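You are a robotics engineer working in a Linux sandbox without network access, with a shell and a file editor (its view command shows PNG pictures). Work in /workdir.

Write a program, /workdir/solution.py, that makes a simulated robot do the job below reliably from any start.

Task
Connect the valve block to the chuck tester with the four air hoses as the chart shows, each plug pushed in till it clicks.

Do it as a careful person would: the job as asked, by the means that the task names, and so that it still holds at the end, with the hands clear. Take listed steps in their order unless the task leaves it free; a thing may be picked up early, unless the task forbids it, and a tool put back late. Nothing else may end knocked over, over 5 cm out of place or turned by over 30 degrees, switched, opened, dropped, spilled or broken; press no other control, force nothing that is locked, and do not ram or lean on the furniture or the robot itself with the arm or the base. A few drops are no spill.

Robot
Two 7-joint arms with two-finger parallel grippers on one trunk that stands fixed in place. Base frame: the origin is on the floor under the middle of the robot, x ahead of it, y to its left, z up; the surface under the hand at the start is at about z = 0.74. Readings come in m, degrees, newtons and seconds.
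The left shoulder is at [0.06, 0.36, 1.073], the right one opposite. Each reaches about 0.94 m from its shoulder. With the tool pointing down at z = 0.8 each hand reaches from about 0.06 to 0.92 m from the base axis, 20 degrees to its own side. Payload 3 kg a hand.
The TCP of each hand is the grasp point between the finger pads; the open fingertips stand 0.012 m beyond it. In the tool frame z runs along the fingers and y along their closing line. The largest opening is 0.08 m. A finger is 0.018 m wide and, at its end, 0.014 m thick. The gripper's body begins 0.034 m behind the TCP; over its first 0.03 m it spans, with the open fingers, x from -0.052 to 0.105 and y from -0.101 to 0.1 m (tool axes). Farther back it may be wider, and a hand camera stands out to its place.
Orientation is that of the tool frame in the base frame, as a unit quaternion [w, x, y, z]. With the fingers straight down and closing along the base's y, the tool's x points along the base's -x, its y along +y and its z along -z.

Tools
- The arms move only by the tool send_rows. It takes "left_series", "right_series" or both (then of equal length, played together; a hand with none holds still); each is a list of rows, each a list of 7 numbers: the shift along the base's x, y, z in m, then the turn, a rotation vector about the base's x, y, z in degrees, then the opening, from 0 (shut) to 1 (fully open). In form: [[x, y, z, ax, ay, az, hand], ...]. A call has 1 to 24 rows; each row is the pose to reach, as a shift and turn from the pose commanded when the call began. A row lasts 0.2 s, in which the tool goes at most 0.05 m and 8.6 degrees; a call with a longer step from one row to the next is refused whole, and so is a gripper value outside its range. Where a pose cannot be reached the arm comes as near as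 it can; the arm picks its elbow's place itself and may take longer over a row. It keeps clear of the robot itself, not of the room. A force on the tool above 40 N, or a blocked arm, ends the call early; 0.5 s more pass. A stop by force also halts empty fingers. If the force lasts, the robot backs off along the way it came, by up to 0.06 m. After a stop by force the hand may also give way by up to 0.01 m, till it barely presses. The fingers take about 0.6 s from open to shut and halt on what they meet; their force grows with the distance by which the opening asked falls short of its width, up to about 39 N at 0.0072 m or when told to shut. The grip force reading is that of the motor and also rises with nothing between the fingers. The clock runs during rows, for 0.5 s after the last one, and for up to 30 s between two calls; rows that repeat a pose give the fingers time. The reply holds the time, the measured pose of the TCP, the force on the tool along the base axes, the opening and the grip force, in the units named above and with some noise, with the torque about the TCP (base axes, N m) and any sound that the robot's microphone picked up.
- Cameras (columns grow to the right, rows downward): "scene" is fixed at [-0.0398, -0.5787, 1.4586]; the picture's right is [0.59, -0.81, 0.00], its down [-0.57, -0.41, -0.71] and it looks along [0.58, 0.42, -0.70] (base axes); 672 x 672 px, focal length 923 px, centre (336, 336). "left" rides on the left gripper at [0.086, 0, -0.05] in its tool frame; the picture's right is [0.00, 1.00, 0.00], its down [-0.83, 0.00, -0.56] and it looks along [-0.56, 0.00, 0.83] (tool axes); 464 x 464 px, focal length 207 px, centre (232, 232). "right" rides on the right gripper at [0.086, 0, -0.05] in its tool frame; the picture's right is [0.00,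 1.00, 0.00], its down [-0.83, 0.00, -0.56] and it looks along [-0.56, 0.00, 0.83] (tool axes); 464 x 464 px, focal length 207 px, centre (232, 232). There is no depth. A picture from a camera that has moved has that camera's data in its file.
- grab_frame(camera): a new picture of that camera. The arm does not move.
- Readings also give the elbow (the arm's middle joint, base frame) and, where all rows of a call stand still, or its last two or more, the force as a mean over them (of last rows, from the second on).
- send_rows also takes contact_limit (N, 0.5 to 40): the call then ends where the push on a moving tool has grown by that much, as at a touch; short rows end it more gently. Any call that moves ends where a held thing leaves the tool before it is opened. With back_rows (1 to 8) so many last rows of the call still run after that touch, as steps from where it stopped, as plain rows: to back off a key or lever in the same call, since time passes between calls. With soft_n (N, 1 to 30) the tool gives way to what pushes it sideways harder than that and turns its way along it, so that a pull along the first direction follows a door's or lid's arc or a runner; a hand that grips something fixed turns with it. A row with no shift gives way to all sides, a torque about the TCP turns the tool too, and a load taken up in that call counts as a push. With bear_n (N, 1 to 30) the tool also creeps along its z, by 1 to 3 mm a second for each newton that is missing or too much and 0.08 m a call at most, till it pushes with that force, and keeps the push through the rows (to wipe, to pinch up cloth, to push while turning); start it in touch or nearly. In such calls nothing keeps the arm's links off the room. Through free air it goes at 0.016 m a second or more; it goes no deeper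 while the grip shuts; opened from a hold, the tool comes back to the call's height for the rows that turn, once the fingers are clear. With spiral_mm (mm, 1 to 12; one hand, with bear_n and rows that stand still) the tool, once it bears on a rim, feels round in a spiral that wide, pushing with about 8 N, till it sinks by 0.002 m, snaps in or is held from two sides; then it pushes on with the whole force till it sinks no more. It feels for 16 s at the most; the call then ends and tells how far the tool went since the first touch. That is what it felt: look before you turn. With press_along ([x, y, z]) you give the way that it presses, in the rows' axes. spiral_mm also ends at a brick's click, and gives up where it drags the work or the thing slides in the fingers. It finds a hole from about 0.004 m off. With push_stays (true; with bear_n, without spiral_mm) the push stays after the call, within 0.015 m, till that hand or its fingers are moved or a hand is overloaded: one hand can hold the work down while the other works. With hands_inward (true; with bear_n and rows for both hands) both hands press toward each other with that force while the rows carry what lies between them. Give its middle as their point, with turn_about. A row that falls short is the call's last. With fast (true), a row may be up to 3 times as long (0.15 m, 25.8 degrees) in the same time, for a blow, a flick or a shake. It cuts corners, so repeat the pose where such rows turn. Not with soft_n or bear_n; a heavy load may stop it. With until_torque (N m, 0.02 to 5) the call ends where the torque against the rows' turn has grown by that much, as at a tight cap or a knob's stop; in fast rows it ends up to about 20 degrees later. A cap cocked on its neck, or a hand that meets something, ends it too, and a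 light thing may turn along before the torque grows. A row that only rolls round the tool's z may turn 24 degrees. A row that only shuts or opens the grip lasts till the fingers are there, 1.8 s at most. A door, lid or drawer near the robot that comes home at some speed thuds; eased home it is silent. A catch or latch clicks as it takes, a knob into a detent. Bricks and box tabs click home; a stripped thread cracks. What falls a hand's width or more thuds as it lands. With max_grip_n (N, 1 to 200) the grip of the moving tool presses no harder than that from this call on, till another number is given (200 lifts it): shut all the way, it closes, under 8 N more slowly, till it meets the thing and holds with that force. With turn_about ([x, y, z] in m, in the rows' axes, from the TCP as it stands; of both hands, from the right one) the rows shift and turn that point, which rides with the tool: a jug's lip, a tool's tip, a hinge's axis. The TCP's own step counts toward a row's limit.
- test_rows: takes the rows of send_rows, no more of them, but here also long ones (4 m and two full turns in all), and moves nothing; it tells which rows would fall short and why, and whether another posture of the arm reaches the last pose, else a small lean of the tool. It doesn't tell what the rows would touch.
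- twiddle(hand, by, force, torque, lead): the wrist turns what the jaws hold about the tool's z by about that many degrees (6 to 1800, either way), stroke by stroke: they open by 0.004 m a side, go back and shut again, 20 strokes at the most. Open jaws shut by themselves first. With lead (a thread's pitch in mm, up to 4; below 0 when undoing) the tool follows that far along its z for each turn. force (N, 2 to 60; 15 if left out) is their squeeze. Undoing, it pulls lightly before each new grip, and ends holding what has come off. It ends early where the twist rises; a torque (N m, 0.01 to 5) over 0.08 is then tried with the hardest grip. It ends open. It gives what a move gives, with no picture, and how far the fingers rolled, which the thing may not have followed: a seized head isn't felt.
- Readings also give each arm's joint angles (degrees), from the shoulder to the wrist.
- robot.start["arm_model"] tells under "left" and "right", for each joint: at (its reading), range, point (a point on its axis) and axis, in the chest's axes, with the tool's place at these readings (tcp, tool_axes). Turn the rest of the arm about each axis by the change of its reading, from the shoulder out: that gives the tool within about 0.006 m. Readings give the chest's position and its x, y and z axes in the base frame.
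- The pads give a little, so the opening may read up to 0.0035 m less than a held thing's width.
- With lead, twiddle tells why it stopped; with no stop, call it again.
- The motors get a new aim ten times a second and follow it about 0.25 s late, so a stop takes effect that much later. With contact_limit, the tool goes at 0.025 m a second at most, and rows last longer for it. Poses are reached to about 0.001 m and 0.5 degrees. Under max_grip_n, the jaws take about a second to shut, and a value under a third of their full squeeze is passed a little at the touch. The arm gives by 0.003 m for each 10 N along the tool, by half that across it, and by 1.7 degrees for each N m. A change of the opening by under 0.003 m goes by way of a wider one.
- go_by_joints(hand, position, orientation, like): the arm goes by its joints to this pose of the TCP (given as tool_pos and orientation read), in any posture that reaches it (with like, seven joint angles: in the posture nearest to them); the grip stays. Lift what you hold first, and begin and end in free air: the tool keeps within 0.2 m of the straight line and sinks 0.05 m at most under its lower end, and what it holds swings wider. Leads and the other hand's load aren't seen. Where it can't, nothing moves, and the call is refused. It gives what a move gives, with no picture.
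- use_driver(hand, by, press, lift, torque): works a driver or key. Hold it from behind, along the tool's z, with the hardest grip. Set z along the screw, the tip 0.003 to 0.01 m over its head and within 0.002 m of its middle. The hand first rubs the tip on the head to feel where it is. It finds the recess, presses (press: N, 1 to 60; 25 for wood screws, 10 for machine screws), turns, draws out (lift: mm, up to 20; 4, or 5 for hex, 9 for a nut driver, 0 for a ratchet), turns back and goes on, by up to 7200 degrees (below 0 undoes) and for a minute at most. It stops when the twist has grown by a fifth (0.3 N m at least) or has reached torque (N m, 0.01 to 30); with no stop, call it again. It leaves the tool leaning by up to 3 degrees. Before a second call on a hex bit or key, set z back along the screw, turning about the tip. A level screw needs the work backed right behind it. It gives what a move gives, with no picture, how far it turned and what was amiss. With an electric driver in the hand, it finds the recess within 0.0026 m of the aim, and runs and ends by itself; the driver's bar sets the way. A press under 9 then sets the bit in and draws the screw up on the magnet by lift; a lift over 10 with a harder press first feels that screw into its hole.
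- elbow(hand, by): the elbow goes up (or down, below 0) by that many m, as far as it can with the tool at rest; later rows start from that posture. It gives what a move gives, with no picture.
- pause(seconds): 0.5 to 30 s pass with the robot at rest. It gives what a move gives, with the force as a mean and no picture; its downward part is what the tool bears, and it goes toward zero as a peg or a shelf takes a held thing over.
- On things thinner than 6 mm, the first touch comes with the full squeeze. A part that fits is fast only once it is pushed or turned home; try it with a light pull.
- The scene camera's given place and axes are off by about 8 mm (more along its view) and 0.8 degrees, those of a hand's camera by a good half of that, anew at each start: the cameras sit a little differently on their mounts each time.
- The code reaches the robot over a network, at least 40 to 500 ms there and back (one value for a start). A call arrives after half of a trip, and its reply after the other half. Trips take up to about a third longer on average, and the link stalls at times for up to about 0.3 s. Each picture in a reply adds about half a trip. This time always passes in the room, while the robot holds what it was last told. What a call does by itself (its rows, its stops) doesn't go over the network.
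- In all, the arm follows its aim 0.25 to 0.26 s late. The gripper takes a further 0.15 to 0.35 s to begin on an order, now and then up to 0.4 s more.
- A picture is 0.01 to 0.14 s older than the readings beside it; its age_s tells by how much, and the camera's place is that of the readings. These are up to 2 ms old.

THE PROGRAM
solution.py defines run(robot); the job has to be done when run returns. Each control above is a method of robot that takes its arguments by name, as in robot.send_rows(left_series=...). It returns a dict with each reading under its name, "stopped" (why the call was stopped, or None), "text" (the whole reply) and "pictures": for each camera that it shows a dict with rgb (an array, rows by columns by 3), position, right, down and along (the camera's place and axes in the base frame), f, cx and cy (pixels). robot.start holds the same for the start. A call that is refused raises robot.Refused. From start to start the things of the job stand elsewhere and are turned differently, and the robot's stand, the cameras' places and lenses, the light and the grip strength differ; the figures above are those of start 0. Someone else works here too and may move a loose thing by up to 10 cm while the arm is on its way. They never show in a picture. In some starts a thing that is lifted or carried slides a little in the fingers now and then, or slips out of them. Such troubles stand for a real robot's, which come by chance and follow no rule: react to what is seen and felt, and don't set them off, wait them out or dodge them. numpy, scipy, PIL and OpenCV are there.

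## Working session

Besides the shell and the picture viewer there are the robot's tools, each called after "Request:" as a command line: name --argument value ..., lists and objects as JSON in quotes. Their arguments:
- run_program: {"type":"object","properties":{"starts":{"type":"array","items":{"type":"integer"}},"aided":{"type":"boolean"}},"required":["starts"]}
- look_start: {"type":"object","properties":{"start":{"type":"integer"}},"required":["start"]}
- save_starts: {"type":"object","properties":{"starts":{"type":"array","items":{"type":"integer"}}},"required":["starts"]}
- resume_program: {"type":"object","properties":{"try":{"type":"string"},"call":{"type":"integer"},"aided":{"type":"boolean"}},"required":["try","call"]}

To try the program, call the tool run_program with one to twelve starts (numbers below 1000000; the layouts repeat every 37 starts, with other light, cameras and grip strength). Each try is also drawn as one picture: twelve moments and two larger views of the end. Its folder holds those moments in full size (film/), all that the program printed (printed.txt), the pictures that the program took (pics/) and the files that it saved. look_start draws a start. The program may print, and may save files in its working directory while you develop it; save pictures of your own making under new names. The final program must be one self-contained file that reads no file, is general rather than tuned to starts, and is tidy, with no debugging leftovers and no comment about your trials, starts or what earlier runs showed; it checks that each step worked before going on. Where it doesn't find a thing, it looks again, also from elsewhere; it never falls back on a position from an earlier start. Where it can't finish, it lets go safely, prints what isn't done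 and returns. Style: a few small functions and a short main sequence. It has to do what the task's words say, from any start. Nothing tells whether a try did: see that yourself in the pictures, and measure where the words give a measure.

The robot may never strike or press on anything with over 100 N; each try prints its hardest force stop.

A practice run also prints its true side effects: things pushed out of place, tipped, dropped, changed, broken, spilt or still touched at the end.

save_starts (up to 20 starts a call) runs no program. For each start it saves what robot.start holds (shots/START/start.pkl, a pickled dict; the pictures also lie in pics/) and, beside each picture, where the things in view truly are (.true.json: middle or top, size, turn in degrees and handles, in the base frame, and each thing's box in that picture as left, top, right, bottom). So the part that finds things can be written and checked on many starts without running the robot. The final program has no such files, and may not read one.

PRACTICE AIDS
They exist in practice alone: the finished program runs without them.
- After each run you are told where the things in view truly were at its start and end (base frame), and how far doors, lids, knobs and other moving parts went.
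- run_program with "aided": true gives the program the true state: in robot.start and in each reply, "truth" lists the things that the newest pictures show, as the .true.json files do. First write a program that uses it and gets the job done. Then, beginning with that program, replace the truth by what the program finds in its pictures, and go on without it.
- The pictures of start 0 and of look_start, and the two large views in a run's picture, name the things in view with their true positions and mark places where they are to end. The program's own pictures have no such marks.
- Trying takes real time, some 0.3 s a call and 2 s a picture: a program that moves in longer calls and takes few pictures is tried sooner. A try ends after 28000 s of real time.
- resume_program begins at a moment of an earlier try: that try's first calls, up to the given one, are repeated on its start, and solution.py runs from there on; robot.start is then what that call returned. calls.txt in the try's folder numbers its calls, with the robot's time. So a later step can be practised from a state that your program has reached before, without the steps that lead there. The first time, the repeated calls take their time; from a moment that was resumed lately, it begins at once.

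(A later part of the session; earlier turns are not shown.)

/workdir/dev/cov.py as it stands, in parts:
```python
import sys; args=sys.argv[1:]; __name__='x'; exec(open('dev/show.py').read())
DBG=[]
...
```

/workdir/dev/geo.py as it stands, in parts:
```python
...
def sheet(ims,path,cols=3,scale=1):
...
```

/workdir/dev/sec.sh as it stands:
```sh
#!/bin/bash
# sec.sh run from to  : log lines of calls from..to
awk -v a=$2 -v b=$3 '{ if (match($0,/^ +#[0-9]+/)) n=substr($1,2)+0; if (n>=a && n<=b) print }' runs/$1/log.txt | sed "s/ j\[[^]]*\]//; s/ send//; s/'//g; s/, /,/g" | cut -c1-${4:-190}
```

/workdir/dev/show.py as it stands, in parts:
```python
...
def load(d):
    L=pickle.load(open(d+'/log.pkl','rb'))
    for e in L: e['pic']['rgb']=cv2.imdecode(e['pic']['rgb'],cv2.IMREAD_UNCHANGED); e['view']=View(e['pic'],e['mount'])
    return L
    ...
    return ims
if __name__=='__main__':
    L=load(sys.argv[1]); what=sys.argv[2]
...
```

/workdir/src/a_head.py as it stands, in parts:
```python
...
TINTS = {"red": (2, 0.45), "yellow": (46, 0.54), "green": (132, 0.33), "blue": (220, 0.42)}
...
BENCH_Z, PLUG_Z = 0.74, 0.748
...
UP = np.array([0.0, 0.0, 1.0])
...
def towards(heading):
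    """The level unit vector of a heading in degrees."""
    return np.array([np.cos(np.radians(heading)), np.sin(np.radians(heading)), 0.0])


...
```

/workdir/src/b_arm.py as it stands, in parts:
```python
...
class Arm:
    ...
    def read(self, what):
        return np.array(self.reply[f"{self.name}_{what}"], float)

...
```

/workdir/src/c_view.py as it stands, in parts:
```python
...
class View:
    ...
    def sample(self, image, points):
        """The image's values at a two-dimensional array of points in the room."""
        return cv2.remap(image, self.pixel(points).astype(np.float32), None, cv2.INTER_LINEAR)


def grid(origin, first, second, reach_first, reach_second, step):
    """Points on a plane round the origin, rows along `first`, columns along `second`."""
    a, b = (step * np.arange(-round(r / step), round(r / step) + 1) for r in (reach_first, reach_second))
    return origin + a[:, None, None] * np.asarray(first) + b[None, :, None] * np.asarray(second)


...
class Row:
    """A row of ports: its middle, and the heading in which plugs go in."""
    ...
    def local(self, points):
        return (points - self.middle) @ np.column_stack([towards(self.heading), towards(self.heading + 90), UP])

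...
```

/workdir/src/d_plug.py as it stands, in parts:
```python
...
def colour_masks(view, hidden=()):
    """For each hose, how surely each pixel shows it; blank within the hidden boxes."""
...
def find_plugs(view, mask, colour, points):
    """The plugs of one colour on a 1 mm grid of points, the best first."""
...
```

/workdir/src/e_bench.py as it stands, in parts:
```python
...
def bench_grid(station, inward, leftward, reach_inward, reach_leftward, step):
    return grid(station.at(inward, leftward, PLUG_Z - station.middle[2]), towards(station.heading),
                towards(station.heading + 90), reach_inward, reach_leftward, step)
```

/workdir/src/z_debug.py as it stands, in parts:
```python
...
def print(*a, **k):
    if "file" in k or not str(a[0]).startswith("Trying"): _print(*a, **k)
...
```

Request:
run_program --starts '[101,104,108,112,115,119,122,126,129,133,140,146]'

```text
start 101: the program ran to its end; ended at 436 s after 238 calls; force stops 0; side effects: none; picture: runs/026_start101/film.png
truly, at the start (base frame, m): red air hose middle [0.579, -0.064, 0.748]; red hose plug middle [0.535, 0.176, 0.748], turned -159.0 degrees; red hose plug middle [0.569, -0.307, 0.748], turned -12.0 degrees; blue air hose middle [0.426, -0.085, 0.744]; blue hose plug middle [0.429, 0.161, 0.748], turned -168.0 degrees; blue hose plug middle [0.423, -0.33, 0.748], turned -171.0 degrees; yellow air hose middle [0.619, 0.004, 0.744]; yellow hose plug middle [0.583, 0.247, 0.748], turned -152.0 degrees; yellow hose plug middle [0.654, -0.239, 0.748], turned -153.0 degrees; green air hose middle [0.533, -0.013, 0.744]; green hose plug middle [0.471, 0.225, 0.748], turned -172.0 degrees; green hose plug middle [0.623, -0.24, 0.748], turned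 -179.0 degrees; hose chart middle [0.909, -0.065, 0.873], turned -92.0 degrees
truly, at the end (base frame, m): red air hose middle [0.557, -0.001, 0.763]; red hose plug middle [0.66, 0.16, 0.785], turned -88.0 degrees; red hose plug middle [0.66, -0.14, 0.785], turned 91.0 degrees; blue air hose middle [0.554, -0.025, 0.769]; blue hose plug middle [0.66, 0.12, 0.785], turned 106.0 degrees; blue hose plug middle [0.66, -0.18, 0.785], turned -113.0 degrees; yellow air hose middle [0.534, 0.01, 0.762]; yellow hose plug middle [0.66, 0.08, 0.785], turned 72.0 degrees; yellow hose plug middle [0.66, -0.06, 0.785], turned -167.0 degrees; green air hose middle [0.533, -0.036, 0.771]; green hose plug middle [0.66, 0.04, 0.785], turned -160.0 degrees; green hose plug middle [0.66, -0.1, 0.785], turned -22.0 degrees; brass height sleeve middle [0.59, -0.51, 0.794], turned -90.0 degrees; round anvil middle [0.47, -0.51, 0.757], turned -90.0 degrees; anvil holder middle [0.47, -0.51, 0.747], turned -90.0 degrees
All eight plugs have clicked in and are seen home.
~gR J ~yR J ~yL J yR-50 yL bL bR rR rL gR gL

start 104: the program ran to its end; ended at 495 s after 263 calls; force stops 0; side effects: none; picture: runs/026_start104/film.png
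truly, at the start (base frame, m): red air hose middle [0.553, -0.131, 0.744]; red hose plug middle [0.538, 0.114, 0.748], turned -163.0 degrees; red hose plug middle [0.567, -0.377, 0.748], turned -160.0 degrees; blue air hose middle [0.337, -0.143, 0.744]; blue hose plug middle [0.327, 0.102, 0.748], turned -165.0 degrees; blue hose plug middle [0.346, -0.389, 0.748], turned -168.0 degrees; yellow air hose middle [0.487, -0.038, 0.744]; yellow hose plug middle [0.505, 0.207, 0.748], turned -165.0 degrees; yellow hose plug middle [0.47, -0.283, 0.748], turned -166.0 degrees; green air hose middle [0.376, -0.005, 0.744]; green hose plug middle [0.389, 0.24, 0.748], turned -171.0 degrees; green hose plug middle [0.362, -0.25, 0.748], turned -171.0 degrees; brass height sleeve middle [0.49, -0.56, 0.794], turned -90.0 degrees; hose chart middle [0.795, -0.078, 0.873], turned -85.0 degrees; round anvil middle [0.37, -0.56, 0.757], turned -90.0 degrees
truly, at the end (base frame, m): red air hose middle [0.456, -0.042, 0.763]; red hose plug middle [0.56, 0.11, 0.785], turned 149.0 degrees; red hose plug middle [0.56, -0.19, 0.785], turned 89.0 degrees; blue air hose middle [0.453, -0.082, 0.77]; blue hose plug middle [0.56, 0.07, 0.785], turned -81.0 degrees; blue hose plug middle [0.561, -0.23, 0.785], turned -92.0 degrees; yellow air hose middle [0.435, -0.046, 0.762]; yellow hose plug middle [0.56, 0.03, 0.785], turned -78.0 degrees; yellow hose plug middle [0.56, -0.11, 0.785], turned -138.0 degrees; green air hose middle [0.434, -0.086, 0.769]; green hose plug middle [0.56, -0.01, 0.785], turned 73.0 degrees; green hose plug middle [0.561, -0.15, 0.785], turned 91.0 degrees; brass height sleeve middle [0.49, -0.56, 0.794], turned -90.0 degrees; round anvil middle [0.37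, -0.56, 0.757], turned -90.0 degrees; anvil holder middle [0.37, -0.56, 0.747], turned -90.0 degrees
All eight plugs have clicked in and are seen home.
~yL J ~yR J ~rL J ~rR J ~rL J yR-25 rR (22:16,1) rL yL+60 gL gR-25 bR bL

start 108: the program ran to its end; ended at 608 s after 271 calls; force stops 0; side effects: none; picture: runs/026_start108/film.png
truly, at the start (base frame, m): red air hose middle [0.481, -0.16, 0.744]; red hose plug middle [0.495, 0.085, 0.748], turned -170.0 degrees; red hose plug middle [0.466, -0.405, 0.748], turned 155.0 degrees; blue air hose middle [0.297, -0.07, 0.744]; blue hose plug middle [0.279, 0.174, 0.748], turned -163.0 degrees; blue hose plug middle [0.315, -0.315, 0.748], turned -166.0 degrees; yellow air hose middle [0.548, -0.109, 0.744]; yellow hose plug middle [0.561, 0.136, 0.748], turned -171.0 degrees; yellow hose plug middle [0.511, -0.351, 0.748], turned 159.0 degrees; green air hose middle [0.432, -0.001, 0.744]; green hose plug middle [0.47, 0.242, 0.748], turned -177.0 degrees; green hose plug middle [0.395, -0.243, 0.748], turned -176.0 degrees; hose chart middle [0.754, -0.073, 0.873], turned -97.0 degrees; brass height sleeve middle [0.49, -0.56, 0.794], turned -90.0 degrees
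truly, at the end (base frame, m): red air hose middle [0.454, -0.042, 0.766]; red hose plug middle [0.56, 0.11, 0.785], turned -82.0 degrees; red hose plug middle [0.561, -0.19, 0.785], turned 116.0 degrees; blue air hose middle [0.453, -0.081, 0.773]; blue hose plug middle [0.56, 0.07, 0.785], turned -87.0 degrees; blue hose plug middle [0.561, -0.23, 0.785], turned 129.0 degrees; yellow air hose middle [0.435, -0.049, 0.764]; yellow hose plug middle [0.56, 0.03, 0.785], turned -100.0 degrees; yellow hose plug middle [0.561, -0.11, 0.785], turned -111.0 degrees; green air hose middle [0.435, -0.086, 0.765]; green hose plug middle [0.56, -0.01, 0.785], turned -83.0 degrees; green hose plug middle [0.56, -0.15, 0.785], turned 98.0 degrees; brass height sleeve middle [0.49, -0.56, 0.794], turned -90.0 degrees; round anvil middle [0.37, -0.56, 0.757], turned -90.0 degrees; anvil holder middle [0.37, -0.56, 0.747], turned -90.0 degrees; hose chart middle [0.754, -0.073, 0.873], turned -97.0 degrees
All eight plugs have clicked in and are seen home.
~rL ~yL ~yL ~yL J yR rR gR bR J gL rL !check_hold@195 rL bL ~yL J yL

start 112: the program ran to its end; ended at 451 s after 230 calls; force stops 0; side effects: none; picture: runs/026_start112/film.png
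truly, at the start (base frame, m): red air hose middle [0.542, 0.041, 0.744]; red hose plug middle [0.52, 0.286, 0.748], turned -162.0 degrees; red hose plug middle [0.564, -0.203, 0.748], turned -158.0 degrees; blue air hose middle [0.326, -0.037, 0.744]; blue hose plug middle [0.297, 0.207, 0.748], turned -160.0 degrees; blue hose plug middle [0.355, -0.28, 0.748], turned -163.0 degrees; yellow air hose middle [0.485, 0.017, 0.744]; yellow hose plug middle [0.451, 0.26, 0.748], turned -153.0 degrees; yellow hose plug middle [0.518, -0.227, 0.748], turned -154.0 degrees; green air hose middle [0.378, 0.094, 0.744]; green hose plug middle [0.354, 0.339, 0.748], turned -162.0 degrees; green hose plug middle [0.401, -0.15, 0.748], turned -162.0 degrees; brass height sleeve middle [0.49, -0.46, 0.794], turned -90.0 degrees; hose chart middle [0.812, 0.025, 0.873], turned -86.0 degrees
truly, at the end (base frame, m): red air hose middle [0.456, 0.058, 0.761]; red hose plug middle [0.56, 0.21, 0.785], turned -59.0 degrees; red hose plug middle [0.56, -0.09, 0.785], turned 93.0 degrees; blue air hose middle [0.453, 0.016, 0.771]; blue hose plug middle [0.56, 0.17, 0.785], turned -95.0 degrees; blue hose plug middle [0.56, -0.13, 0.785], turned -104.0 degrees; yellow air hose middle [0.434, 0.055, 0.765]; yellow hose plug middle [0.56, 0.13, 0.785], turned -85.0 degrees; yellow hose plug middle [0.56, -0.01, 0.785], turned 99.0 degrees; green air hose middle [0.436, 0.013, 0.762]; green hose plug middle [0.56, 0.09, 0.785], turned -81.0 degrees; green hose plug middle [0.56, -0.05, 0.785], turned -116.0 degrees; brass height sleeve middle [0.49, -0.46, 0.794], turned -90.0 degrees; round anvil middle [0.37, -0.46, 0.757], turned -90.0 degrees; anvil holder middle [0.37, -0.46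, 0.747], turned -90.0 degrees
All eight plugs have clicked in and are seen home.
~rL J ~rR J gR rL rR+5 bR gL yL (22:18,0) yR bL J

start 115: the program ran to its end; ended at 412 s after 227 calls; force stops 0; side effects: none; picture: runs/026_start115/film.png
truly, at the start (base frame, m): red air hose middle [0.573, -0.091, 0.745]; red hose plug middle [0.545, 0.153, 0.754], turned 20.0 degrees; red hose plug middle [0.598, -0.335, 0.748], turned -177.0 degrees; blue air hose middle [0.4, -0.124, 0.744]; blue hose plug middle [0.396, 0.122, 0.748], turned -165.0 degrees; blue hose plug middle [0.404, -0.369, 0.748], turned -158.0 degrees; yellow air hose middle [0.544, 0.051, 0.744]; yellow hose plug middle [0.535, 0.296, 0.748], turned -159.0 degrees; yellow hose plug middle [0.552, -0.194, 0.748], turned -155.0 degrees; green air hose middle [0.414, 0.028, 0.744]; green hose plug middle [0.392, 0.273, 0.748], turned -169.0 degrees; green hose plug middle [0.434, -0.216, 0.748], turned -160.0 degrees; brass height sleeve middle [0.54, -0.51, 0.794], turned -90.0 degrees; round anvil middle [0.42, -0.51, 0.757], turned -90.0 degrees; anvil holder middle [0.42, -0.51, 0.747], turned -90.0 degrees; hose chart middle [0.851, -0.025, 0.873], turned -91.0 degrees
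truly, at the end (base frame, m): red air hose middle [0.505, 0.008, 0.766]; red hose plug middle [0.61, 0.16, 0.785], turned -89.0 degrees; red hose plug middle [0.611, -0.14, 0.785], turned 160.0 degrees; blue air hose middle [0.503, -0.032, 0.77]; blue hose plug middle [0.61, 0.12, 0.785], turned -120.0 degrees; blue hose plug middle [0.611, -0.18, 0.785], turned -118.0 degrees; yellow air hose middle [0.485, 0.006, 0.761]; yellow hose plug middle [0.61, 0.08, 0.785], turned -25.0 degrees; yellow hose plug middle [0.61, -0.06, 0.785], turned 119.0 degrees; green air hose middle [0.484, -0.034, 0.77]; green hose plug middle [0.61, 0.04, 0.785], turned 74.0 degrees; green hose plug middle [0.611, -0.1, 0.785], turned -101.0 degrees; brass height sleeve middle [0.54, -0.51, 0.794], turned -90.0 degrees; round anvil middle [0.42, -0.51, 0.757], turned -90.0 degrees; anvil holder middle [0.42, -0.51, 0.747], turned -90.0 degrees
All eight plugs have clicked in and are seen home.
~rL J ~yR J rR yL rL yR gR bR-20 gL bL

start 119: the program ran to its end; ended at 613 s after 326 calls; force stops 0; side effects: none; picture: runs/026_start119/film.png
truly, at the start (base frame, m): red air hose middle [0.425, -0.126, 0.744]; red hose plug middle [0.426, 0.119, 0.748], turned -167.0 degrees; red hose plug middle [0.423, -0.372, 0.748], turned -164.0 degrees; blue air hose middle [0.305, -0.006, 0.744]; blue hose plug middle [0.316, 0.239, 0.748], turned -170.0 degrees; blue hose plug middle [0.294, -0.251, 0.748], turned -173.0 degrees; yellow air hose middle [0.549, -0.153, 0.744]; yellow hose plug middle [0.5, 0.087, 0.748], turned -149.0 degrees; yellow hose plug middle [0.598, -0.394, 0.748], turned -150.0 degrees; green air hose middle [0.372, -0.124, 0.744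]; green hose plug middle [0.374, 0.122, 0.748], turned -168.0 degrees; green hose plug middle [0.368, -0.369, 0.748], turned -168.0 degrees; brass height sleeve middle [0.49, -0.56, 0.794], turned -90.0 degrees; hose chart middle [0.758, -0.128, 0.873], turned -97.0 degrees; round anvil middle [0.37, -0.56, 0.757], turned -90.0 degrees; anvil holder middle [0.37, -0.56, 0.747], turned -90.0 degrees
truly, at the end (base frame, m): red air hose middle [0.454, -0.043, 0.765]; red hose plug middle [0.56, 0.11, 0.785], turned -89.0 degrees; red hose plug middle [0.56, -0.19, 0.785], turned 134.0 degrees; blue air hose middle [0.453, -0.083, 0.77]; blue hose plug middle [0.56, 0.07, 0.785], turned -142.0 degrees; blue hose plug middle [0.561, -0.23, 0.785], turned 108.0 degrees; yellow air hose middle [0.435, -0.044, 0.761]; yellow hose plug middle [0.56, 0.03, 0.785], turned -76.0 degrees; yellow hose plug middle [0.56, -0.11, 0.785], turned -154.0 degrees; green air hose middle [0.434, -0.084, 0.769]; green hose plug middle [0.56, -0.01, 0.785], turned -127.0 degrees; green hose plug middle [0.56, -0.15, 0.785], turned 87.0 degrees; brass height sleeve middle [0.49, -0.56, 0.794], turned -90.0 degrees; round anvil middle [0.37, -0.56, 0.757], turned -90.0 degrees; anvil holder middle [0.37, -0.56, 0.747], turned -90.0 degrees; hose chart middle [0.758, -0.128, 0.873], turned -97.0 degrees
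All eight plugs have clicked in and are seen home.
~yL ~yR J yR+40 !pick_up@76 J yR+60 !pick_up@90 J rR-50 !check_hold@108 rR-55 yL (22:13,-3) (30:1,1) (30:-1,6) (30:-0,-1) !push_in@153 yR yL rL gR bR J gL bL !check_hold@301 bL

start 122: the program ran to its end; ended at 606 s after 273 calls; force stops 0; side effects: none; picture: runs/026_start122/film.png
truly, at the start (base frame, m): red air hose middle [0.462, -0.076, 0.746]; red hose plug middle [0.397, 0.15, 0.749], turned -57.0 degrees; red hose plug middle [0.457, -0.319, 0.748], turned -121.0 degrees; blue air hose middle [0.306, 0.057, 0.744]; blue hose plug middle [0.332, 0.301, 0.748], turned -173.0 degrees; blue hose plug middle [0.281, -0.187, 0.748], turned -176.0 degrees; yellow air hose middle [0.495, 0.087, 0.746]; yellow hose plug middle [0.506, 0.33, 0.748], turned -20.0 degrees; yellow hose plug middle [0.533, -0.149, 0.749], turned -69.0 degrees; green air hose middle [0.454, 0.016, 0.744]; green hose plug middle [0.485, 0.259, 0.748], turned 169.0 degrees; green hose plug middle [0.409, -0.225, 0.748], turned 167.0 degrees; hose chart middle [0.773, 0.026, 0.873], turned -99.0 degrees; brass height sleeve middle [0.49, -0.46, 0.794], turned -90.0 degrees; round anvil middle [0.37, -0.46, 0.757], turned -90.0 degrees; anvil holder middle [0.37, -0.46, 0.747], turned -90.0 degrees
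truly, at the end (base frame, m): red air hose middle [0.454, 0.058, 0.769]; red hose plug middle [0.56, 0.21, 0.785], turned -85.0 degrees; red hose plug middle [0.56, -0.09, 0.785], turned -172.0 degrees; blue air hose middle [0.454, 0.018, 0.771]; blue hose plug middle [0.56, 0.17, 0.785], turned 98.0 degrees; blue hose plug middle [0.561, -0.13, 0.785], turned -93.0 degrees; yellow air hose middle [0.434, 0.068, 0.768]; yellow hose plug middle [0.56, 0.13, 0.785], turned -90.0 degrees; yellow hose plug middle [0.56, -0.01, 0.785], turned -91.0 degrees; green air hose middle [0.434, 0.022, 0.767]; green hose plug middle [0.56, 0.09, 0.785], turned -62.0 degrees; green hose plug middle [0.56, -0.05, 0.785], turned -65.0 degrees; brass height sleeve middle [0.49, -0.46, 0.794], turned -90.0 degrees; round anvil middle [0.37, -0.46, 0.757], turned -90.0 degrees; anvil holder middle [0.37, -0.46, 0.747], turned -90.0 degrees; hose chart middle [0.773, 0.026, 0.873], turned -99.0 degrees
All eight plugs have clicked in and are seen home.
~gL J ~yR J rR-15 yL gL-15 rL bL bR yR-60 !pick_up@198 yR-55 !check_hold@213 yR-50 !pick_up@228 yR gR

start 126: the program ran to its end; ended at 490 s after 272 calls; force stops 0; side effects: none; picture: runs/026_start126/film.png
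truly, at the start (base frame, m): red air hose middle [0.486, -0.116, 0.744]; red hose plug middle [0.544, 0.121, 0.748], turned -165.0 degrees; red hose plug middle [0.426, -0.353, 0.748], turned -163.0 degrees; blue air hose middle [0.336, -0.014, 0.744]; blue hose plug middle [0.34, 0.232, 0.748], turned -168.0 degrees; blue hose plug middle [0.332, -0.259, 0.748], turned -171.0 degrees; yellow air hose middle [0.489, -0.128, 0.745]; yellow hose plug middle [0.444, 0.114, 0.748], turned 169.0 degrees; yellow hose plug middle [0.527, -0.37, 0.748], turned 98.0 degrees; green air hose middle [0.404, -0.008, 0.744]; green hose plug middle [0.404, 0.238, 0.748], turned -168.0 degrees; green hose plug middle [0.404, -0.253, 0.748], turned -167.0 degrees; hose chart middle [0.744, -0.069, 0.873], turned -95.0 degrees; brass height sleeve middle [0.49, -0.56, 0.794], turned -90.0 degrees
truly, at the end (base frame, m): red air hose middle [0.455, -0.043, 0.763]; red hose plug middle [0.56, 0.11, 0.785], turned -80.0 degrees; red hose plug middle [0.56, -0.19, 0.785], turned 78.0 degrees; blue air hose middle [0.453, -0.082, 0.774]; blue hose plug middle [0.56, 0.07, 0.785], turned 163.0 degrees; blue hose plug middle [0.56, -0.23, 0.785], turned 37.0 degrees; yellow air hose middle [0.435, -0.05, 0.763]; yellow hose plug middle [0.56, 0.03, 0.785], turned -90.0 degrees; yellow hose plug middle [0.56, -0.11, 0.785], turned -96.0 degrees; green air hose middle [0.434, -0.086, 0.766]; green hose plug middle [0.56, -0.01, 0.785], turned -161.0 degrees; green hose plug middle [0.56, -0.15, 0.785], turned -109.0 degrees; brass height sleeve middle [0.49, -0.56, 0.794], turned -90.0 degrees; round anvil middle [0.37, -0.56, 0.757], turned -90.0 degrees; anvil holder middle [0.37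, -0.56, 0.747], turned -90.0 degrees; hose chart middle [0.744, -0.069, 0.873], turned -95.0 degrees
All eight plugs have clicked in and are seen home.
~yL J ~rL J ~rL J yR rR rL-10 yL !pick_up@148 yL !pick_up@156 yL !pick_up@164 gR gL+50 yL bL bR J

start 129: the program ran to its end; ended at 429 s after 229 calls; force stops 0; side effects: none; picture: runs/026_start129/film.png
truly, at the start (base frame, m): red air hose middle [0.501, -0.14, 0.745]; red hose plug middle [0.469, 0.102, 0.748], turned 179.0 degrees; red hose plug middle [0.582, -0.369, 0.748], turned -62.0 degrees; blue air hose middle [0.357, -0.156, 0.744]; blue hose plug middle [0.342, 0.089, 0.748], turned -164.0 degrees; blue hose plug middle [0.371, -0.401, 0.748], turned -167.0 degrees; yellow air hose middle [0.54, -0.08, 0.744]; yellow hose plug middle [0.557, 0.163, 0.748], turned -174.0 degrees; yellow hose plug middle [0.51, -0.323, 0.748], turned 160.0 degrees; green air hose middle [0.417, -0.166, 0.744]; green hose plug middle [0.42, 0.08, 0.748], turned -168.0 degrees; green hose plug middle [0.414, -0.411, 0.748], turned -168.0 degrees; brass height sleeve middle [0.54, -0.61, 0.794], turned -90.0 degrees; hose chart middle [0.864, -0.144, 0.873], turned -93.0 degrees; anvil holder middle [0.42, -0.61, 0.747], turned -90.0 degrees
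truly, at the end (base frame, m): red air hose middle [0.504, -0.093, 0.767]; red hose plug middle [0.61, 0.06, 0.785], turned -89.0 degrees; red hose plug middle [0.61, -0.24, 0.785], turned 103.0 degrees; blue air hose middle [0.503, -0.132, 0.774]; blue hose plug middle [0.61, 0.02, 0.785], turned 154.0 degrees; blue hose plug middle [0.611, -0.28, 0.785], turned -93.0 degrees; yellow air hose middle [0.485, -0.095, 0.762]; yellow hose plug middle [0.61, -0.02, 0.785], turned -87.0 degrees; yellow hose plug middle [0.611, -0.16, 0.785], turned -92.0 degrees; green air hose middle [0.484, -0.133, 0.766]; green hose plug middle [0.61, -0.06, 0.785], turned 91.0 degrees; green hose plug middle [0.611, -0.2, 0.785], turned 78.0 degrees; brass height sleeve middle [0.54, -0.61, 0.794], turned -90.0 degrees; round anvil middle [0.42, -0.61, 0.757], turned -90.0 degrees; anvil holder middle [0.42, -0.61, 0.747], turned -90.0 degrees
All eight plugs have clicked in and are seen home.
~rR J ~yL J yL rR (22:14,2) rL yR gL gR bR J bL

start 133: the program ran to its end; ended at 493 s after 271 calls; force stops 0; side effects: none; picture: runs/026_start133/film.png
truly, at the start (base frame, m): red air hose middle [0.447, -0.233, 0.744]; red hose plug middle [0.448, 0.012, 0.748], turned -167.0 degrees; red hose plug middle [0.445, -0.479, 0.748], turned -164.0 degrees; blue air hose middle [0.314, -0.201, 0.744]; blue hose plug middle [0.326, 0.044, 0.748], turned -170.0 degrees; blue hose plug middle [0.302, -0.446, 0.748], turned -173.0 degrees; yellow air hose middle [0.554, -0.193, 0.744]; yellow hose plug middle [0.524, 0.051, 0.748], turned -154.0 degrees; yellow hose plug middle [0.583, -0.437, 0.748], turned -155.0 degrees; green air hose middle [0.39,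 -0.237, 0.744]; green hose plug middle [0.39, 0.008, 0.748], turned -168.0 degrees; green hose plug middle [0.39, -0.483, 0.748], turned -167.0 degrees; hose chart middle [0.769, -0.234, 0.873], turned -88.0 degrees; brass height sleeve middle [0.49, -0.66, 0.794], turned -90.0 degrees
truly, at the end (base frame, m): red air hose middle [0.453, -0.14, 0.768]; red hose plug middle [0.56, 0.01, 0.785], turned 25.0 degrees; red hose plug middle [0.56, -0.29, 0.785], turned -29.0 degrees; blue air hose middle [0.454, -0.182, 0.769]; blue hose plug middle [0.56, -0.03, 0.785], turned 171.0 degrees; blue hose plug middle [0.56, -0.33, 0.785], turned 92.0 degrees; yellow air hose middle [0.438, -0.158, 0.761]; yellow hose plug middle [0.56, -0.07, 0.785], turned 55.0 degrees; yellow hose plug middle [0.56, -0.21, 0.785], turned -95.0 degrees; green air hose middle [0.434, -0.185, 0.769]; green hose plug middle [0.56, -0.11, 0.785], turned 59.0 degrees; green hose plug middle [0.56, -0.25, 0.785], turned 86.0 degrees; brass height sleeve middle [0.49, -0.66, 0.794], turned -90.0 degrees; round anvil middle [0.37, -0.66, 0.757], turned -90.0 degrees; anvil holder middle [0.37, -0.66, 0.747], turned -90.0 degrees; hose chart middle [0.769, -0.234, 0.873], turned -88.0 degrees
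All eight plugs have clicked in and are seen home.
~rL ~yL J ~yR J ~yR J yL+15 !check_hold@96 yL ~yR bR rL-45 gL bL yR rR gR

start 140: the program ran to its end; ended at 404 s after 233 calls; force stops 0; side effects: none; picture: runs/026_start140/film.png
truly, at the start (base frame, m): red air hose middle [0.435, -0.002, 0.745]; red hose plug middle [0.435, 0.241, 0.748], turned -175.0 degrees; red hose plug middle [0.503, -0.23, 0.749], turned -59.0 degrees; blue air hose middle [0.32, -0.036, 0.744]; blue hose plug middle [0.319, 0.21, 0.748], turned -167.0 degrees; blue hose plug middle [0.321, -0.281, 0.748], turned -170.0 degrees; yellow air hose middle [0.488, -0.068, 0.744]; yellow hose plug middle [0.489, 0.178, 0.748], turned 173.0 degrees; yellow hose plug middle [0.485, -0.314, 0.748], turned -161.0 degrees; green air hose middle [0.437, -0.134, 0.744]; green hose plug middle [0.477, 0.107, 0.748], turned 53.0 degrees; green hose plug middle [0.404, -0.375, 0.748], turned -168.0 degrees; hose chart middle [0.772, -0.078, 0.873], turned -83.0 degrees; brass height sleeve middle [0.49, -0.56, 0.794], turned -90.0 degrees
truly, at the end (base frame, m): red air hose middle [0.452, -0.042, 0.77]; red hose plug middle [0.56, 0.11, 0.785], turned -90.0 degrees; red hose plug middle [0.56, -0.19, 0.785], turned -91.0 degrees; blue air hose middle [0.453, -0.082, 0.774]; blue hose plug middle [0.56, 0.07, 0.785], turned -105.0 degrees; blue hose plug middle [0.56, -0.23, 0.785], turned 74.0 degrees; yellow air hose middle [0.435, -0.047, 0.763]; yellow hose plug middle [0.56, 0.03, 0.785], turned 73.0 degrees; yellow hose plug middle [0.56, -0.11, 0.785], turned 125.0 degrees; green air hose middle [0.434, -0.082, 0.766]; green hose plug middle [0.56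, -0.01, 0.785], turned 68.0 degrees; green hose plug middle [0.56, -0.15, 0.785], turned -59.0 degrees; brass height sleeve middle [0.49, -0.56, 0.794], turned -90.0 degrees; round anvil middle [0.37, -0.56, 0.757], turned -90.0 degrees; anvil holder middle [0.37, -0.56, 0.747], turned -90.0 degrees; hose chart middle [0.772, -0.078, 0.873], turned -83.0 degrees
All eight plugs have clicked in and are seen home.
~gL J ~rR J yR yL rR+15 gL rL gR bL bR

start 146: the program ran to its end; ended at 499 s after 254 calls; force stops 0; side effects: none; picture: runs/026_start146/film.png
truly, at the start (base frame, m): red air hose middle [0.589, -0.077, 0.744]; red hose plug middle [0.59, 0.168, 0.748], turned -167.0 degrees; red hose plug middle [0.587, -0.323, 0.748], turned -164.0 degrees; blue air hose middle [0.42, -0.218, 0.744]; blue hose plug middle [0.401, 0.027, 0.748], turned 159.0 degrees; blue hose plug middle [0.444, -0.463, 0.748], turned 151.0 degrees; yellow air hose middle [0.526, -0.11, 0.744]; yellow hose plug middle [0.513, 0.135, 0.748], turned -158.0 degrees; yellow hose plug middle [0.538, -0.355, 0.748], turned -159.0 degrees; green air hose middle [0.437, -0.141, 0.744]; green hose plug middle [0.419, 0.104, 0.748], turned 164.0 degrees; green hose plug middle [0.449, -0.387, 0.748], turned 155.0 degrees
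truly, at the end (base frame, m): red air hose middle [0.506, -0.092, 0.763]; red hose plug middle [0.61, 0.06, 0.785], turned -27.0 degrees; red hose plug middle [0.61, -0.24, 0.785], turned -104.0 degrees; blue air hose middle [0.504, -0.131, 0.768]; blue hose plug middle [0.61, 0.02, 0.785], turned 49.0 degrees; blue hose plug middle [0.61, -0.28, 0.785], turned -103.0 degrees; yellow air hose middle [0.484, -0.095, 0.764]; yellow hose plug middle [0.61, -0.02, 0.785], turned 71.0 degrees; yellow hose plug middle [0.61, -0.16, 0.785], turned 92.0 degrees; green air hose middle [0.485, -0.136, 0.763]; green hose plug middle [0.61, -0.06, 0.785], turned -22.0 degrees; green hose plug middle [0.61, -0.2, 0.785], turned -94.0 degrees; brass height sleeve middle [0.54, -0.61, 0.794], turned -90.0 degrees; round anvil middle [0.42, -0.61, 0.757], turned -90.0 degrees; anvil holder middle [0.42, -0.61, 0.747], turned -90.0 degrees; hose chart middle [0.873, -0.206, 0.873], turned -91.0 degrees
All eight plugs have clicked in and are seen home.
~rR J ~rL J ~rR J rL+5 rR yL gL+20 bL bR+15 gR yR !check_hold@229 yR
```

```bash
cd /workdir && cat > dev/multi.py <<'EOF'
import sys; sys.argv_=sys.argv[1:]; sys.path.insert(0,'dev')
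import importlib.util
exec(open('dev/show.py').read().split("if __name__")[0])
ims=[]
for a in sys.argv_:
    d,lo,hi=a.split(':'); L=[e for e in load('runs/'+d) if int(lo)<=e['n']<=int(hi)]
    for e in L:
        if e['tag']=='pick_up':
            im=e['pic']['rgb'][100:380,92:372].copy(); cv2.putText(im,f"{d[9:]} {e['info'].get('colour')}@{e['n']}",(3,14),0,.5,(255,255,255)); ims.append(im)
geo.sheet(ims,'v/a.png',cols=6)
EOF
python dev/multi.py 026_start119:60:165 026_start122:185:245 026_start126:140:215; grep -h "^!! [pc][ih]\|^pick_up\|landing" runs/026_start119/log.txt | head -18 | cut -c1-110;  grep -h "^!! [pc][ih]\|^pick_up\|landing" runs/026_start122/log.txt | tail -13 | cut -c1-110; grep -h "^!! [pc][ih]\|^pick_up\|landing" runs/026_start126/log.txt | sed -n 7,20p | cut -c1-110
```

```text
pick_up @65 right yellow [-171.0, -326.6] h48 s0.76
   landing 0.23 40
!! pick_up: the fingers did not get the plug
pick_up @85 right yellow [-171.7, -326.7] h46 s0.79
   landing 0.12 60
!! pick_up: the right hand did not reach [ 0.374 -0.435  0.831]
pick_up @98 right red [-187.3, -305.8] h252 s0.89
   landing 0.11 -50
!! check_hold: the plug slipped out of the fingers
pick_up @113 right red [-178.6, -309.1] h260 s0.90
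   landing 0.12 -55
pick_up @134 left yellow [-159.0, 122.0] h109 s0.86
   landing 0.0 0
pick_up @164 right yellow [-152.0, -237.6] h274 s0.82
   landing 0.0 0
pick_up @190 left yellow [-127.1, 304.6] h70 s0.66
   landing 0.0 0
pick_up @210 left red [-225.6, 198.6] h92 s0.80
pick_up @188 right yellow [-185.0, -309.4] h270 s0.90
   landing 0.39 -60
!! pick_up: the fingers did not get the plug
pick_up @203 right yellow [-187.4, -309.6] h267 s0.89
   landing 0.25 -55
!! check_hold: the plug slipped out of the fingers
pick_up @218 right yellow [-172.0, -308.6] h271 s0.87
   landing 0.25 -50
!! pick_up: the fingers did not get the plug
pick_up @233 right yellow [-174.4, -308.4] h270 s0.94
   landing 0.33 0
pick_up @253 right green [-262.6, -244.7] h280 s0.87
   landing 0.0 0
pick_up @145 left yellow [-160.7, 279.5] h76 s0.78
!! pick_up: the plug is not to be had where it lay
pick_up @153 left yellow [-161.1, 278.6] h78 s0.77
!! pick_up: the plug is not to be had where it lay
pick_up @161 left yellow [-161.2, 278.4] h77 s0.81
!! pick_up: the plug is not to be had where it lay
pick_up @169 right green [-165.6, -187.4] h269 s0.95
   landing 0.0 0
pick_up @189 left green [-204.2, 282.9] h84 s0.95
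   landing 0.1 50
pick_up @210 left yellow [-156.5, 293.5] h71 s0.84
   landing 0.0 0
pick_up @230 left blue [-234.0, 252.0] h90 s0.95
   landing 0.0 0
```

View /workdir/v/a.png

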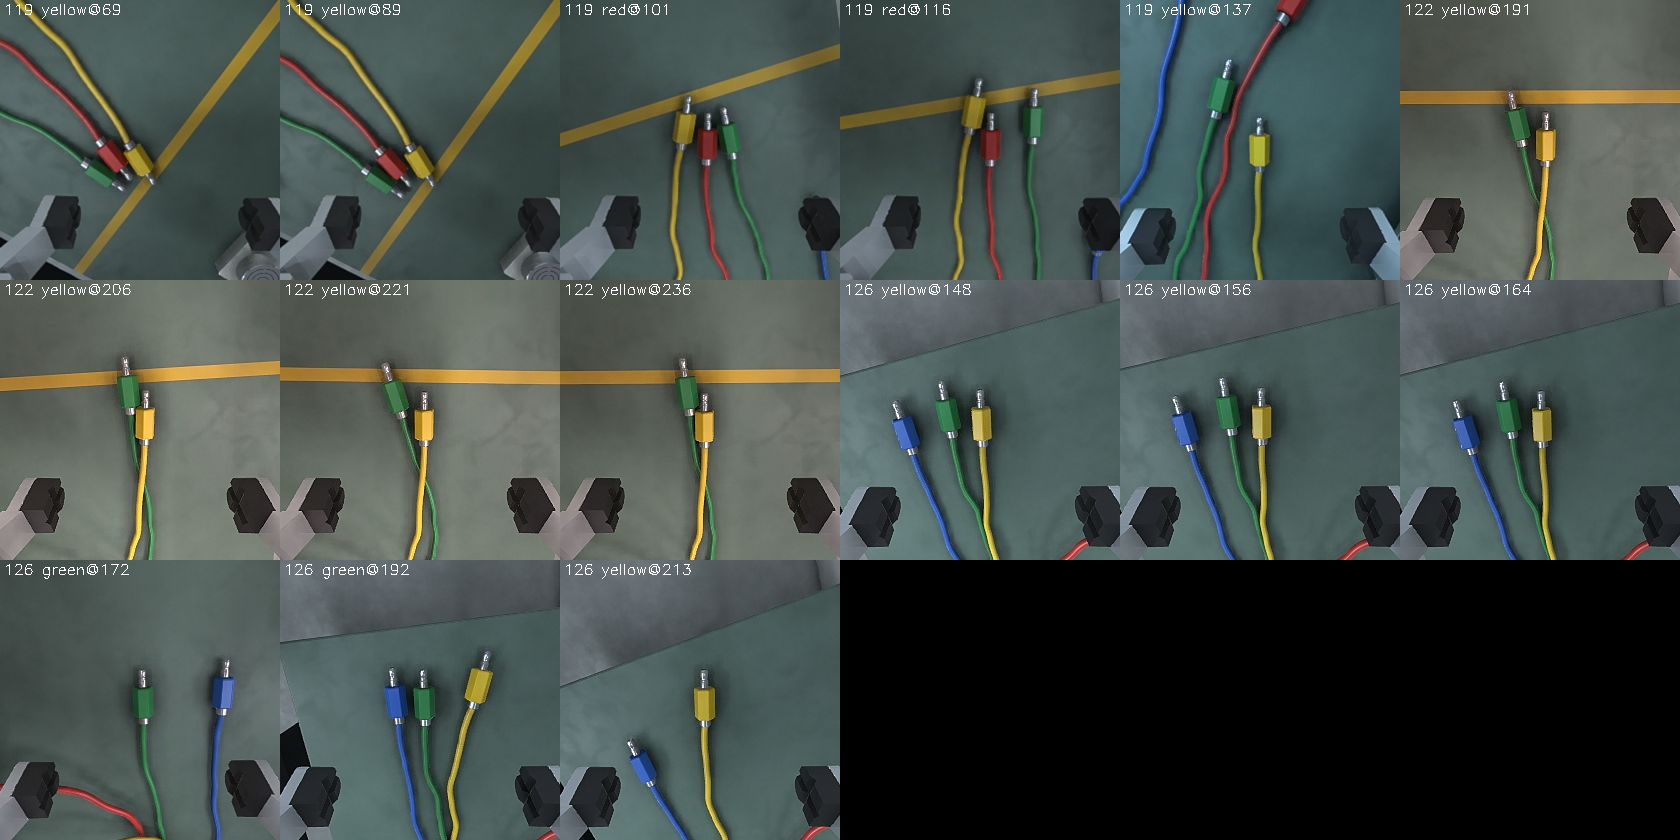

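```bash
cd /workdir && cat > dev/col.py <<'EOF'
import sys,glob; sys.path.insert(0,'dev')
exec(open('dev/show.py').read().split("if __name__")[0])
import pickle
from multiprocessing import Pool
T0=dict(TINTS)
def one(d):
    out=[]
    try: L=load(d)
    except Exception: return out
    for e in L:
        if e['tag']!='pick_up' or 'colour' not in e['info']: continue
        v=e['view']; st=Row(*e['info']['station']); c=e['info']['colour']
        rot=Rotation.from_quat(e['rot']); centre=np.r_[e['pos'][:2],PLUG_Z]
        pts=grid(centre,[1,0,0],[0,1,0],0.035,0.035,0.001)
        best=None
        for edge in (0,-0.1,-0.2):
            TINTS[c]=(T0[c][0],T0[c][1]+edge)
            f=find_plugs(v,colour_masks(v)[c],c,pts)
            if f and (best is None or f[0].score>best.score): best=f[0]
            if edge==0: s0=f[0].score if f else 0
        TINTS[c]=T0[c]
        if not best or best.score<0.8: continue
        body=v.sample(v.rgb,grid(best.middle+0.003*UP,towards(best.heading),towards(best.heading+90),0.011,0.006,0.0005)).reshape(-1,3)
        bench=np.median(v.sample(v.rgb,grid(centre,[1,0,0],[0,1,0],0.06,0.06,0.002)).reshape(-1,3),axis=0)
        out.append((d,e['n'],e['arm'],c,s0,best.score,body,bench,np.median(v.rgb.reshape(-1,3),axis=0)))
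    return out
if __name__=='__main__':
    ds=sorted(glob.glob('runs/01[89]_*')+glob.glob('runs/02[346]_*'))
    with Pool(4) as p: R=sum(p.map(one,ds),[])
    pickle.dump(R,open('dev/col.pkl','wb')); print(len(R))
EOF
nproc; time python dev/col.py
cat > dev/col2.py <<'EOF'
import pickle,numpy as np,cv2
R=pickle.load(open('dev/col.pkl','rb'))
def hsv(x): return cv2.cvtColor(np.float32(x).reshape(1,-1,3),cv2.COLOR_RGB2HSV)[0]
B=np.array([r[7] for r in R]); ref=np.median(B/B.mean(1,keepdims=True),axis=0); print('bench ref',ref)
q=[0,1,5,50,95,99,100]
print('bench h',np.percentile(hsv(B)[:,0],q).round(),'s',np.percentile(hsv(B)[:,1],q).round(2),'v',np.percentile(hsv(B)[:,2],q))
for c in ('red','yellow','green','blue'):
    S=[r for r in R if r[3]==c]
    for name,f in (('raw',lambda r:r[6]),('wb',lambda r:r[6]*ref/(r[7]/r[7].mean()))):
        H=np.array([[np.median((hsv(f(r))[:,0]+60)%360-60),np.percentile(hsv(f(r))[:,1],25)] for r in S])
        print(c,name,len(S),'h',np.percentile(H[:,0],q).round(),'s25',np.percentile(H[:,1],q).round(2))
    print('   score',np.percentile([r[4] for r in S],q).round(2))
EOF
python dev/col2.py
```

```text
2
530
bench ref [0.93082336 1.08252152 0.98529094]
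bench h [ 53.  75.  92. 141. 172. 187. 193.] s [0.06 0.09 0.11 0.15 0.2  0.29 0.37] v [ 55.    59.    67.    87.   109.   118.71 123.  ]
red raw 131 h [-4. -1. -1.  1.  3.  3.  4.] s25 [0.5  0.53 0.58 0.67 0.72 0.73 0.73]
red wb 131 h [-3. -2. -1.  1.  2.  2.  3.] s25 [0.52 0.55 0.58 0.66 0.69 0.7  0.71]
   score [0.91 0.91 0.93 0.95 0.97 0.97 0.97]
yellow raw 137 h [41. 41. 42. 47. 50. 57. 61.] s25 [0.47 0.47 0.65 0.74 0.78 0.79 0.8 ]
yellow wb 137 h [43. 43. 45. 47. 49. 50. 51.] s25 [0.54 0.54 0.61 0.74 0.76 0.77 0.78]
   score [0.   0.   0.89 0.94 0.96 0.97 0.97]
green raw 125 h [126. 127. 129. 136. 142. 143. 150.] s25 [0.4  0.43 0.46 0.51 0.56 0.6  0.65]
green wb 125 h [133. 133. 134. 135. 139. 141. 142.] s25 [0.43 0.44 0.46 0.51 0.54 0.57 0.59]
   score [0.89 0.89 0.92 0.95 0.96 0.97 0.97]
blue raw 137 h [219. 219. 220. 221. 223. 223. 223.] s25 [0.59 0.6  0.62 0.67 0.71 0.77 0.78]
blue wb 137 h [217. 219. 219. 220. 222. 222. 222.] s25 [0.57 0.61 0.62 0.66 0.68 0.72 0.74]
   score [0.85 0.87 0.93 0.95 0.96 0.97 0.98]
real	4m0.186s
user	7m30.850s
sys	0m10.893s
```

```bash
cd /workdir && cat > dev/land.py <<'EOF'
import sys,re,glob,numpy as np
rows=[]
for d in sorted(sum((glob.glob(a) for a in sys.argv[1:]),[])):
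    T=open(d+'/log.txt').read()
    for part in re.split(r'\n(?=connect @)',T)[1:]:
        part=part.split('\noverlook')[0]
        m=re.search(r'landing (\S+) (\S+)',part)
        if not m: continue
        f=re.search(r'!! \w+: (.*)',part)
        why='ok' if not f else {'the fingers did not get the plug':'miss','the plug slipped out of the fingers':'slip','the plug did not click in':'noclick','the fingers have only the top of the plug':'top'}.get(f.group(1),'reach')
        rows.append((float(m.group(1)),int(m.group(2)),why,d[5:],part.split()[1]))
from collections import Counter
def show(name,f):
    S=[r for r in rows if f(r)]; print(name,len(S),dict(Counter(r[2] for r in S)))
show('0 cost<0.05',lambda r:r[1]==0 and r[0]<0.05); show('0 cost>=0.05',lambda r:r[1]==0 and r[0]>=0.05)
for a,b in ((5,15),(20,35),(40,60),(-15,-5),(-35,-20),(-60,-40)): show(f'{a}..{b}',lambda r:a<=r[1]<=b)
print([(r[0],r[1],r[2]) for r in sorted(rows) if r[0]>0.25])
print([(r[3],r[4],r[0],r[1],r[2]) for r in rows if r[2]!='ok' and r[1]])
EOF
python dev/land.py 'runs/02[346]_*' 'runs/019_*'; dev/sec.sh 026_start119 66 92 150 | grep -v effort
```

```text
0 cost<0.05 224 {'ok': 214, 'noclick': 2, 'reach': 2, 'slip': 6}
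0 cost>=0.05 3 {'ok': 3}
5..15 15 {'ok': 14, 'slip': 1}
20..35 13 {'ok': 11, 'miss': 1, 'noclick': 1}
40..60 14 {'ok': 9, 'miss': 3, 'slip': 1, 'reach': 1}
-15..-5 14 {'slip': 1, 'ok': 12, 'miss': 1}
-35..-20 12 {'ok': 10, 'miss': 2}
-60..-40 13 {'ok': 5, 'miss': 6, 'slip': 2}
[(0.26, 35, 'miss'), (0.29, 60, 'slip'), (0.33, 0, 'ok'), (0.36, -10, 'ok'), (0.39, -60, 'miss'), (0.39, 60, 'miss'), (0.45, 5, 'ok'), (0.58, 5, 'ok'), (0.61, -15, 'ok'), (0.62, -10, 'miss'), (0.68, -25, 'ok'), (0.74, -60, 'ok')]
[('023_start25', '@148', 0.05, -15, 'slip'), ('023_start32', '@117', 0.07, -35, 'miss'), ('023_start33', '@133', 0.14, -60, 'miss'), ('023_start33', '@148', 0.08, -40, 'miss'), ('023_start33', '@163', 0.06, -25, 'miss'), ('023_start34', '@96', 0.13, -60, 'miss'), ('023_start35', '@134', 0.26, 35, 'miss'), ('023_start7', '@175', 0.62, -10, 'miss'), ('023_start7', '@373', 0.12, -60, 'miss'), ('024_start19', '@197', 0.04, 20, 'noclick'), ('024_start26', '@152', 0.39, 60, 'miss'), ('024_start39', '@66', 0.29, 60, 'slip'), ('024_start44', '@115', 0.12, 60, 'miss'), ('026_start119', '@65', 0.23, 40, 'miss'), ('026_start119', '@85', 0.12, 60, 'reach'), ('026_start119', '@98', 0.11, -50, 'slip'), ('026_start122', '@188', 0.39, -60, 'miss'), ('026_start122', '@203', 0.25, -55, 'slip'), ('026_start122', '@218', 0.25, -50, 'miss'), ('026_start133', '@86', 0.03, 15, 'slip')]
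   #66 t114.7 r n16 pos[427.2,-355.7,925.6] e[0.2,-0.3,0.0] F[-0.1,-0.1,1.0] w0.0801   
   #67 t118.5 r n15 pos[415.5,-390.0,856.2] e[0.5,-0.8,0.0] F[-0.3,-0.2,1.1] w0.0801   
   #68 t119.4 r n1 pos[415.4,-390.3,856.1] e[0.4,-1.1,-0.1] F[-0.2,-0.1,0.3] w0.0801   
   landing 0.23 40
   #70 t122.6 r n1 pos[421.8,-362.2,830.7] e[-1.1,-1.0,-0.5] F[-0.3,-0.4,-0.6] w0.0339   
   #71 t123.8 r n2 pos[422.0,-362.7,782.1] e[-0.9,-1.5,-0.1] F[0.1,-0.2,-0.6] w0.0339   
   #72 t124.7 r n1 pos[421.8,-362.8,781.9] e[-1.1,-1.6,-0.3] F[1.3,0.0,0.3] w0.0339   
   #73 t126.9 r n9 pos[423.9,-360.5,764.9] e[0.4,-0.1,8.6] F[-0.1,-0.5,-0.1] w0.0339 {contact_limit: 5}  
   #74 t128.6 r n9 pos[412.2,-372.6,767.0] e[17.0,16.1,10.7] F[0.1,0.5,1.1] w0.0338 {contact_limit: 10}  
   #75 t130.3 r n3 pos[412.6,-372.4,767.4] e[0.4,0.2,0.4] F[0.1,0.5,0.1] w0.0   
   #76 t132.1 r n3 pos[412.5,-372.4,766.3] e[0.3,0.2,-0.7] F[-0.4,-1.2,0.6] w0.0377   
!! pick_up: the fingers did not get the plug
!! connect: the fingers did not get the plug
   #77 t133.4 r n3 pos[412.5,-372.4,766.3] e[0.3,0.2,-0.7] F[-0.1,-0.1,-1.1] w0.0377   
   #78 t134.8 r n3 pos[416.2,-381.9,820.4] e[-1.7,9.6,-39.6] F[0.0,-0.6,0.0] w0.0377   stopped in row 3 (right hand): the arm was blocked (arm near th
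   #79 t136.3 r n2 pos[416.8,-382.1,823.9] e[-1.1,7.5,-36.1] F[0.6,0.0,0.6] w0.0377   stopped in row 2 (right hand): the arm was blocked (arm near the
   #80 t140.2 r n16 pos[429.2,-349.5,914.6] e[0.5,0.2,0.0] F[0.2,-0.6,0.1] w0.0377   
   #81 t143.9 r n15 pos[440.5,-319.2,999.1] e[0.7,0.1,-0.5] F[-0.1,0.7,0.1] w0.0377   
   #82 t148.9 go_b r n0 pos[439.8,-319.7,999.6] e[-0.0,-0.4,-0.0] F[0.2,1.1,0.3] w0.0377 {hand: right,position: [0.43980481001463156,-0.31926070457573
   #83 t149.7 r n1 pos[439.9,-319.6,999.6] e[0.1,-0.3,-0.0] F[-0.5,-0.1,-0.1] w0.0377   
overlook @83  
    rL[-189,170]h99s0.91 rR[-188,-306]h253s0.90 bL[-254,296]h86s0.87 bR[-275,-187]h266s0.95 yL[-163,124]h119s0.85 yR[-172,-327]h46s0.79 gL[-208,176]h9
connect @85 right yellow [-171.7,-326.7] h46 s0.79
pick_up @85 right yellow [-171.7,-326.7] h46 s0.79
   #86 t156.0 r n16 pos[427.8,-355.1,925.6] e[-0.1,0.2,0.0] F[-0.3,-0.5,1.3] w0.0794   
   #87 t159.7 r n15 pos[416.8,-388.1,856.9] e[-0.0,1.0,0.7] F[-0.8,1.6,0.0] w0.0794   
   #88 t160.5 r n1 pos[417.0,-388.6,857.0] e[0.2,0.5,0.8] F[-0.9,-0.4,0.4] w0.0794   
   landing 0.12 60
   #90 t163.6 r n22 pos[408.8,-397.2,851.4] e[34.4,37.3,20.2] F[0.0,0.7,0.3] w0.0238   
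!! pick_up: the right hand did not reach [ 0.374 -0.435  0.831]
!! connect: the right hand did not reach [ 0.374 -0.435  0.831]
   #91 t164.9 r n3 pos[408.9,-397.2,851.6] e[0.1,0.0,0.2] F[0.1,0.2,-0.2] w0.0238   
   #92 t165.7 r n1 pos[431.1,-397.2,859.6] e[-0.6,0.2,-0.4] F[-0.3,-0.1,-0.2] w0.0238   
```

```bash
cd /workdir && cat > dev/dbg1.py <<'EOF'
import sys; sys.path.insert(0,'dev')
exec(open('dev/show.py').read().split("if __name__")[0])
ims=[]
for d,n,loc in (('026_start119',65,(-.171,-.327)),('026_start119',69,(-.171,-.327)),('026_start119',137,(-.159,.122)),('026_start119',189,(-.127,.305)),('026_start126',148,(-.161,.279))):
    L=load('runs/'+d); e=[e for e in L if abs(e['n']-n)<=1 and e['arm']==('left' if loc[1]>0 else 'right')][-1]
    st=Row(*e['info']['station']); v=e['view']; m=colour_masks(v)['yellow']
    pts=bench_grid(st,*loc,0.05,0.05,0.0004)[::-1,::-1]
    ims+= [v.sample(v.rgb,pts), np.uint8(np.dstack([v.sample(m,pts)]*3)*255)]
    print(d,e['n'],[(np.round(st.local(p.middle)[:2]*1000),p.heading,round(float(p.score),2)) for p in find_plugs(v,m,'yellow',bench_grid(st,*loc,0.05,0.05,0.001))])
geo.sheet(ims,'v/a.png',cols=6)
EOF
python dev/dbg1.py
```

```text
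026_start119 65 [(array([-171., -327.]), np.int64(48), 0.76)]
026_start119 69 [(array([-170., -328.]), np.int64(246), 0.78)]
026_start119 137 [(array([-158.,  122.]), np.int64(109), 0.91)]Traceback (most recent call last):
  File "/workdir/dev/dbg1.py", line 5, in <module>
    L=load('runs/'+d); e=[e for e in L if abs(e['n']-n)<=1 and e['arm']==('left' if loc[1]>0 else 'right')][-1]
                         ~~~~~~~~~~~~~~~~~~~~~~~~~~~~~~~~~~~~~~~~~~~~~~~~~~~~~~~~~~~~~~~~~~~~~~~~~~~~~~~~~~^^^^
IndexError: list index out of range
```

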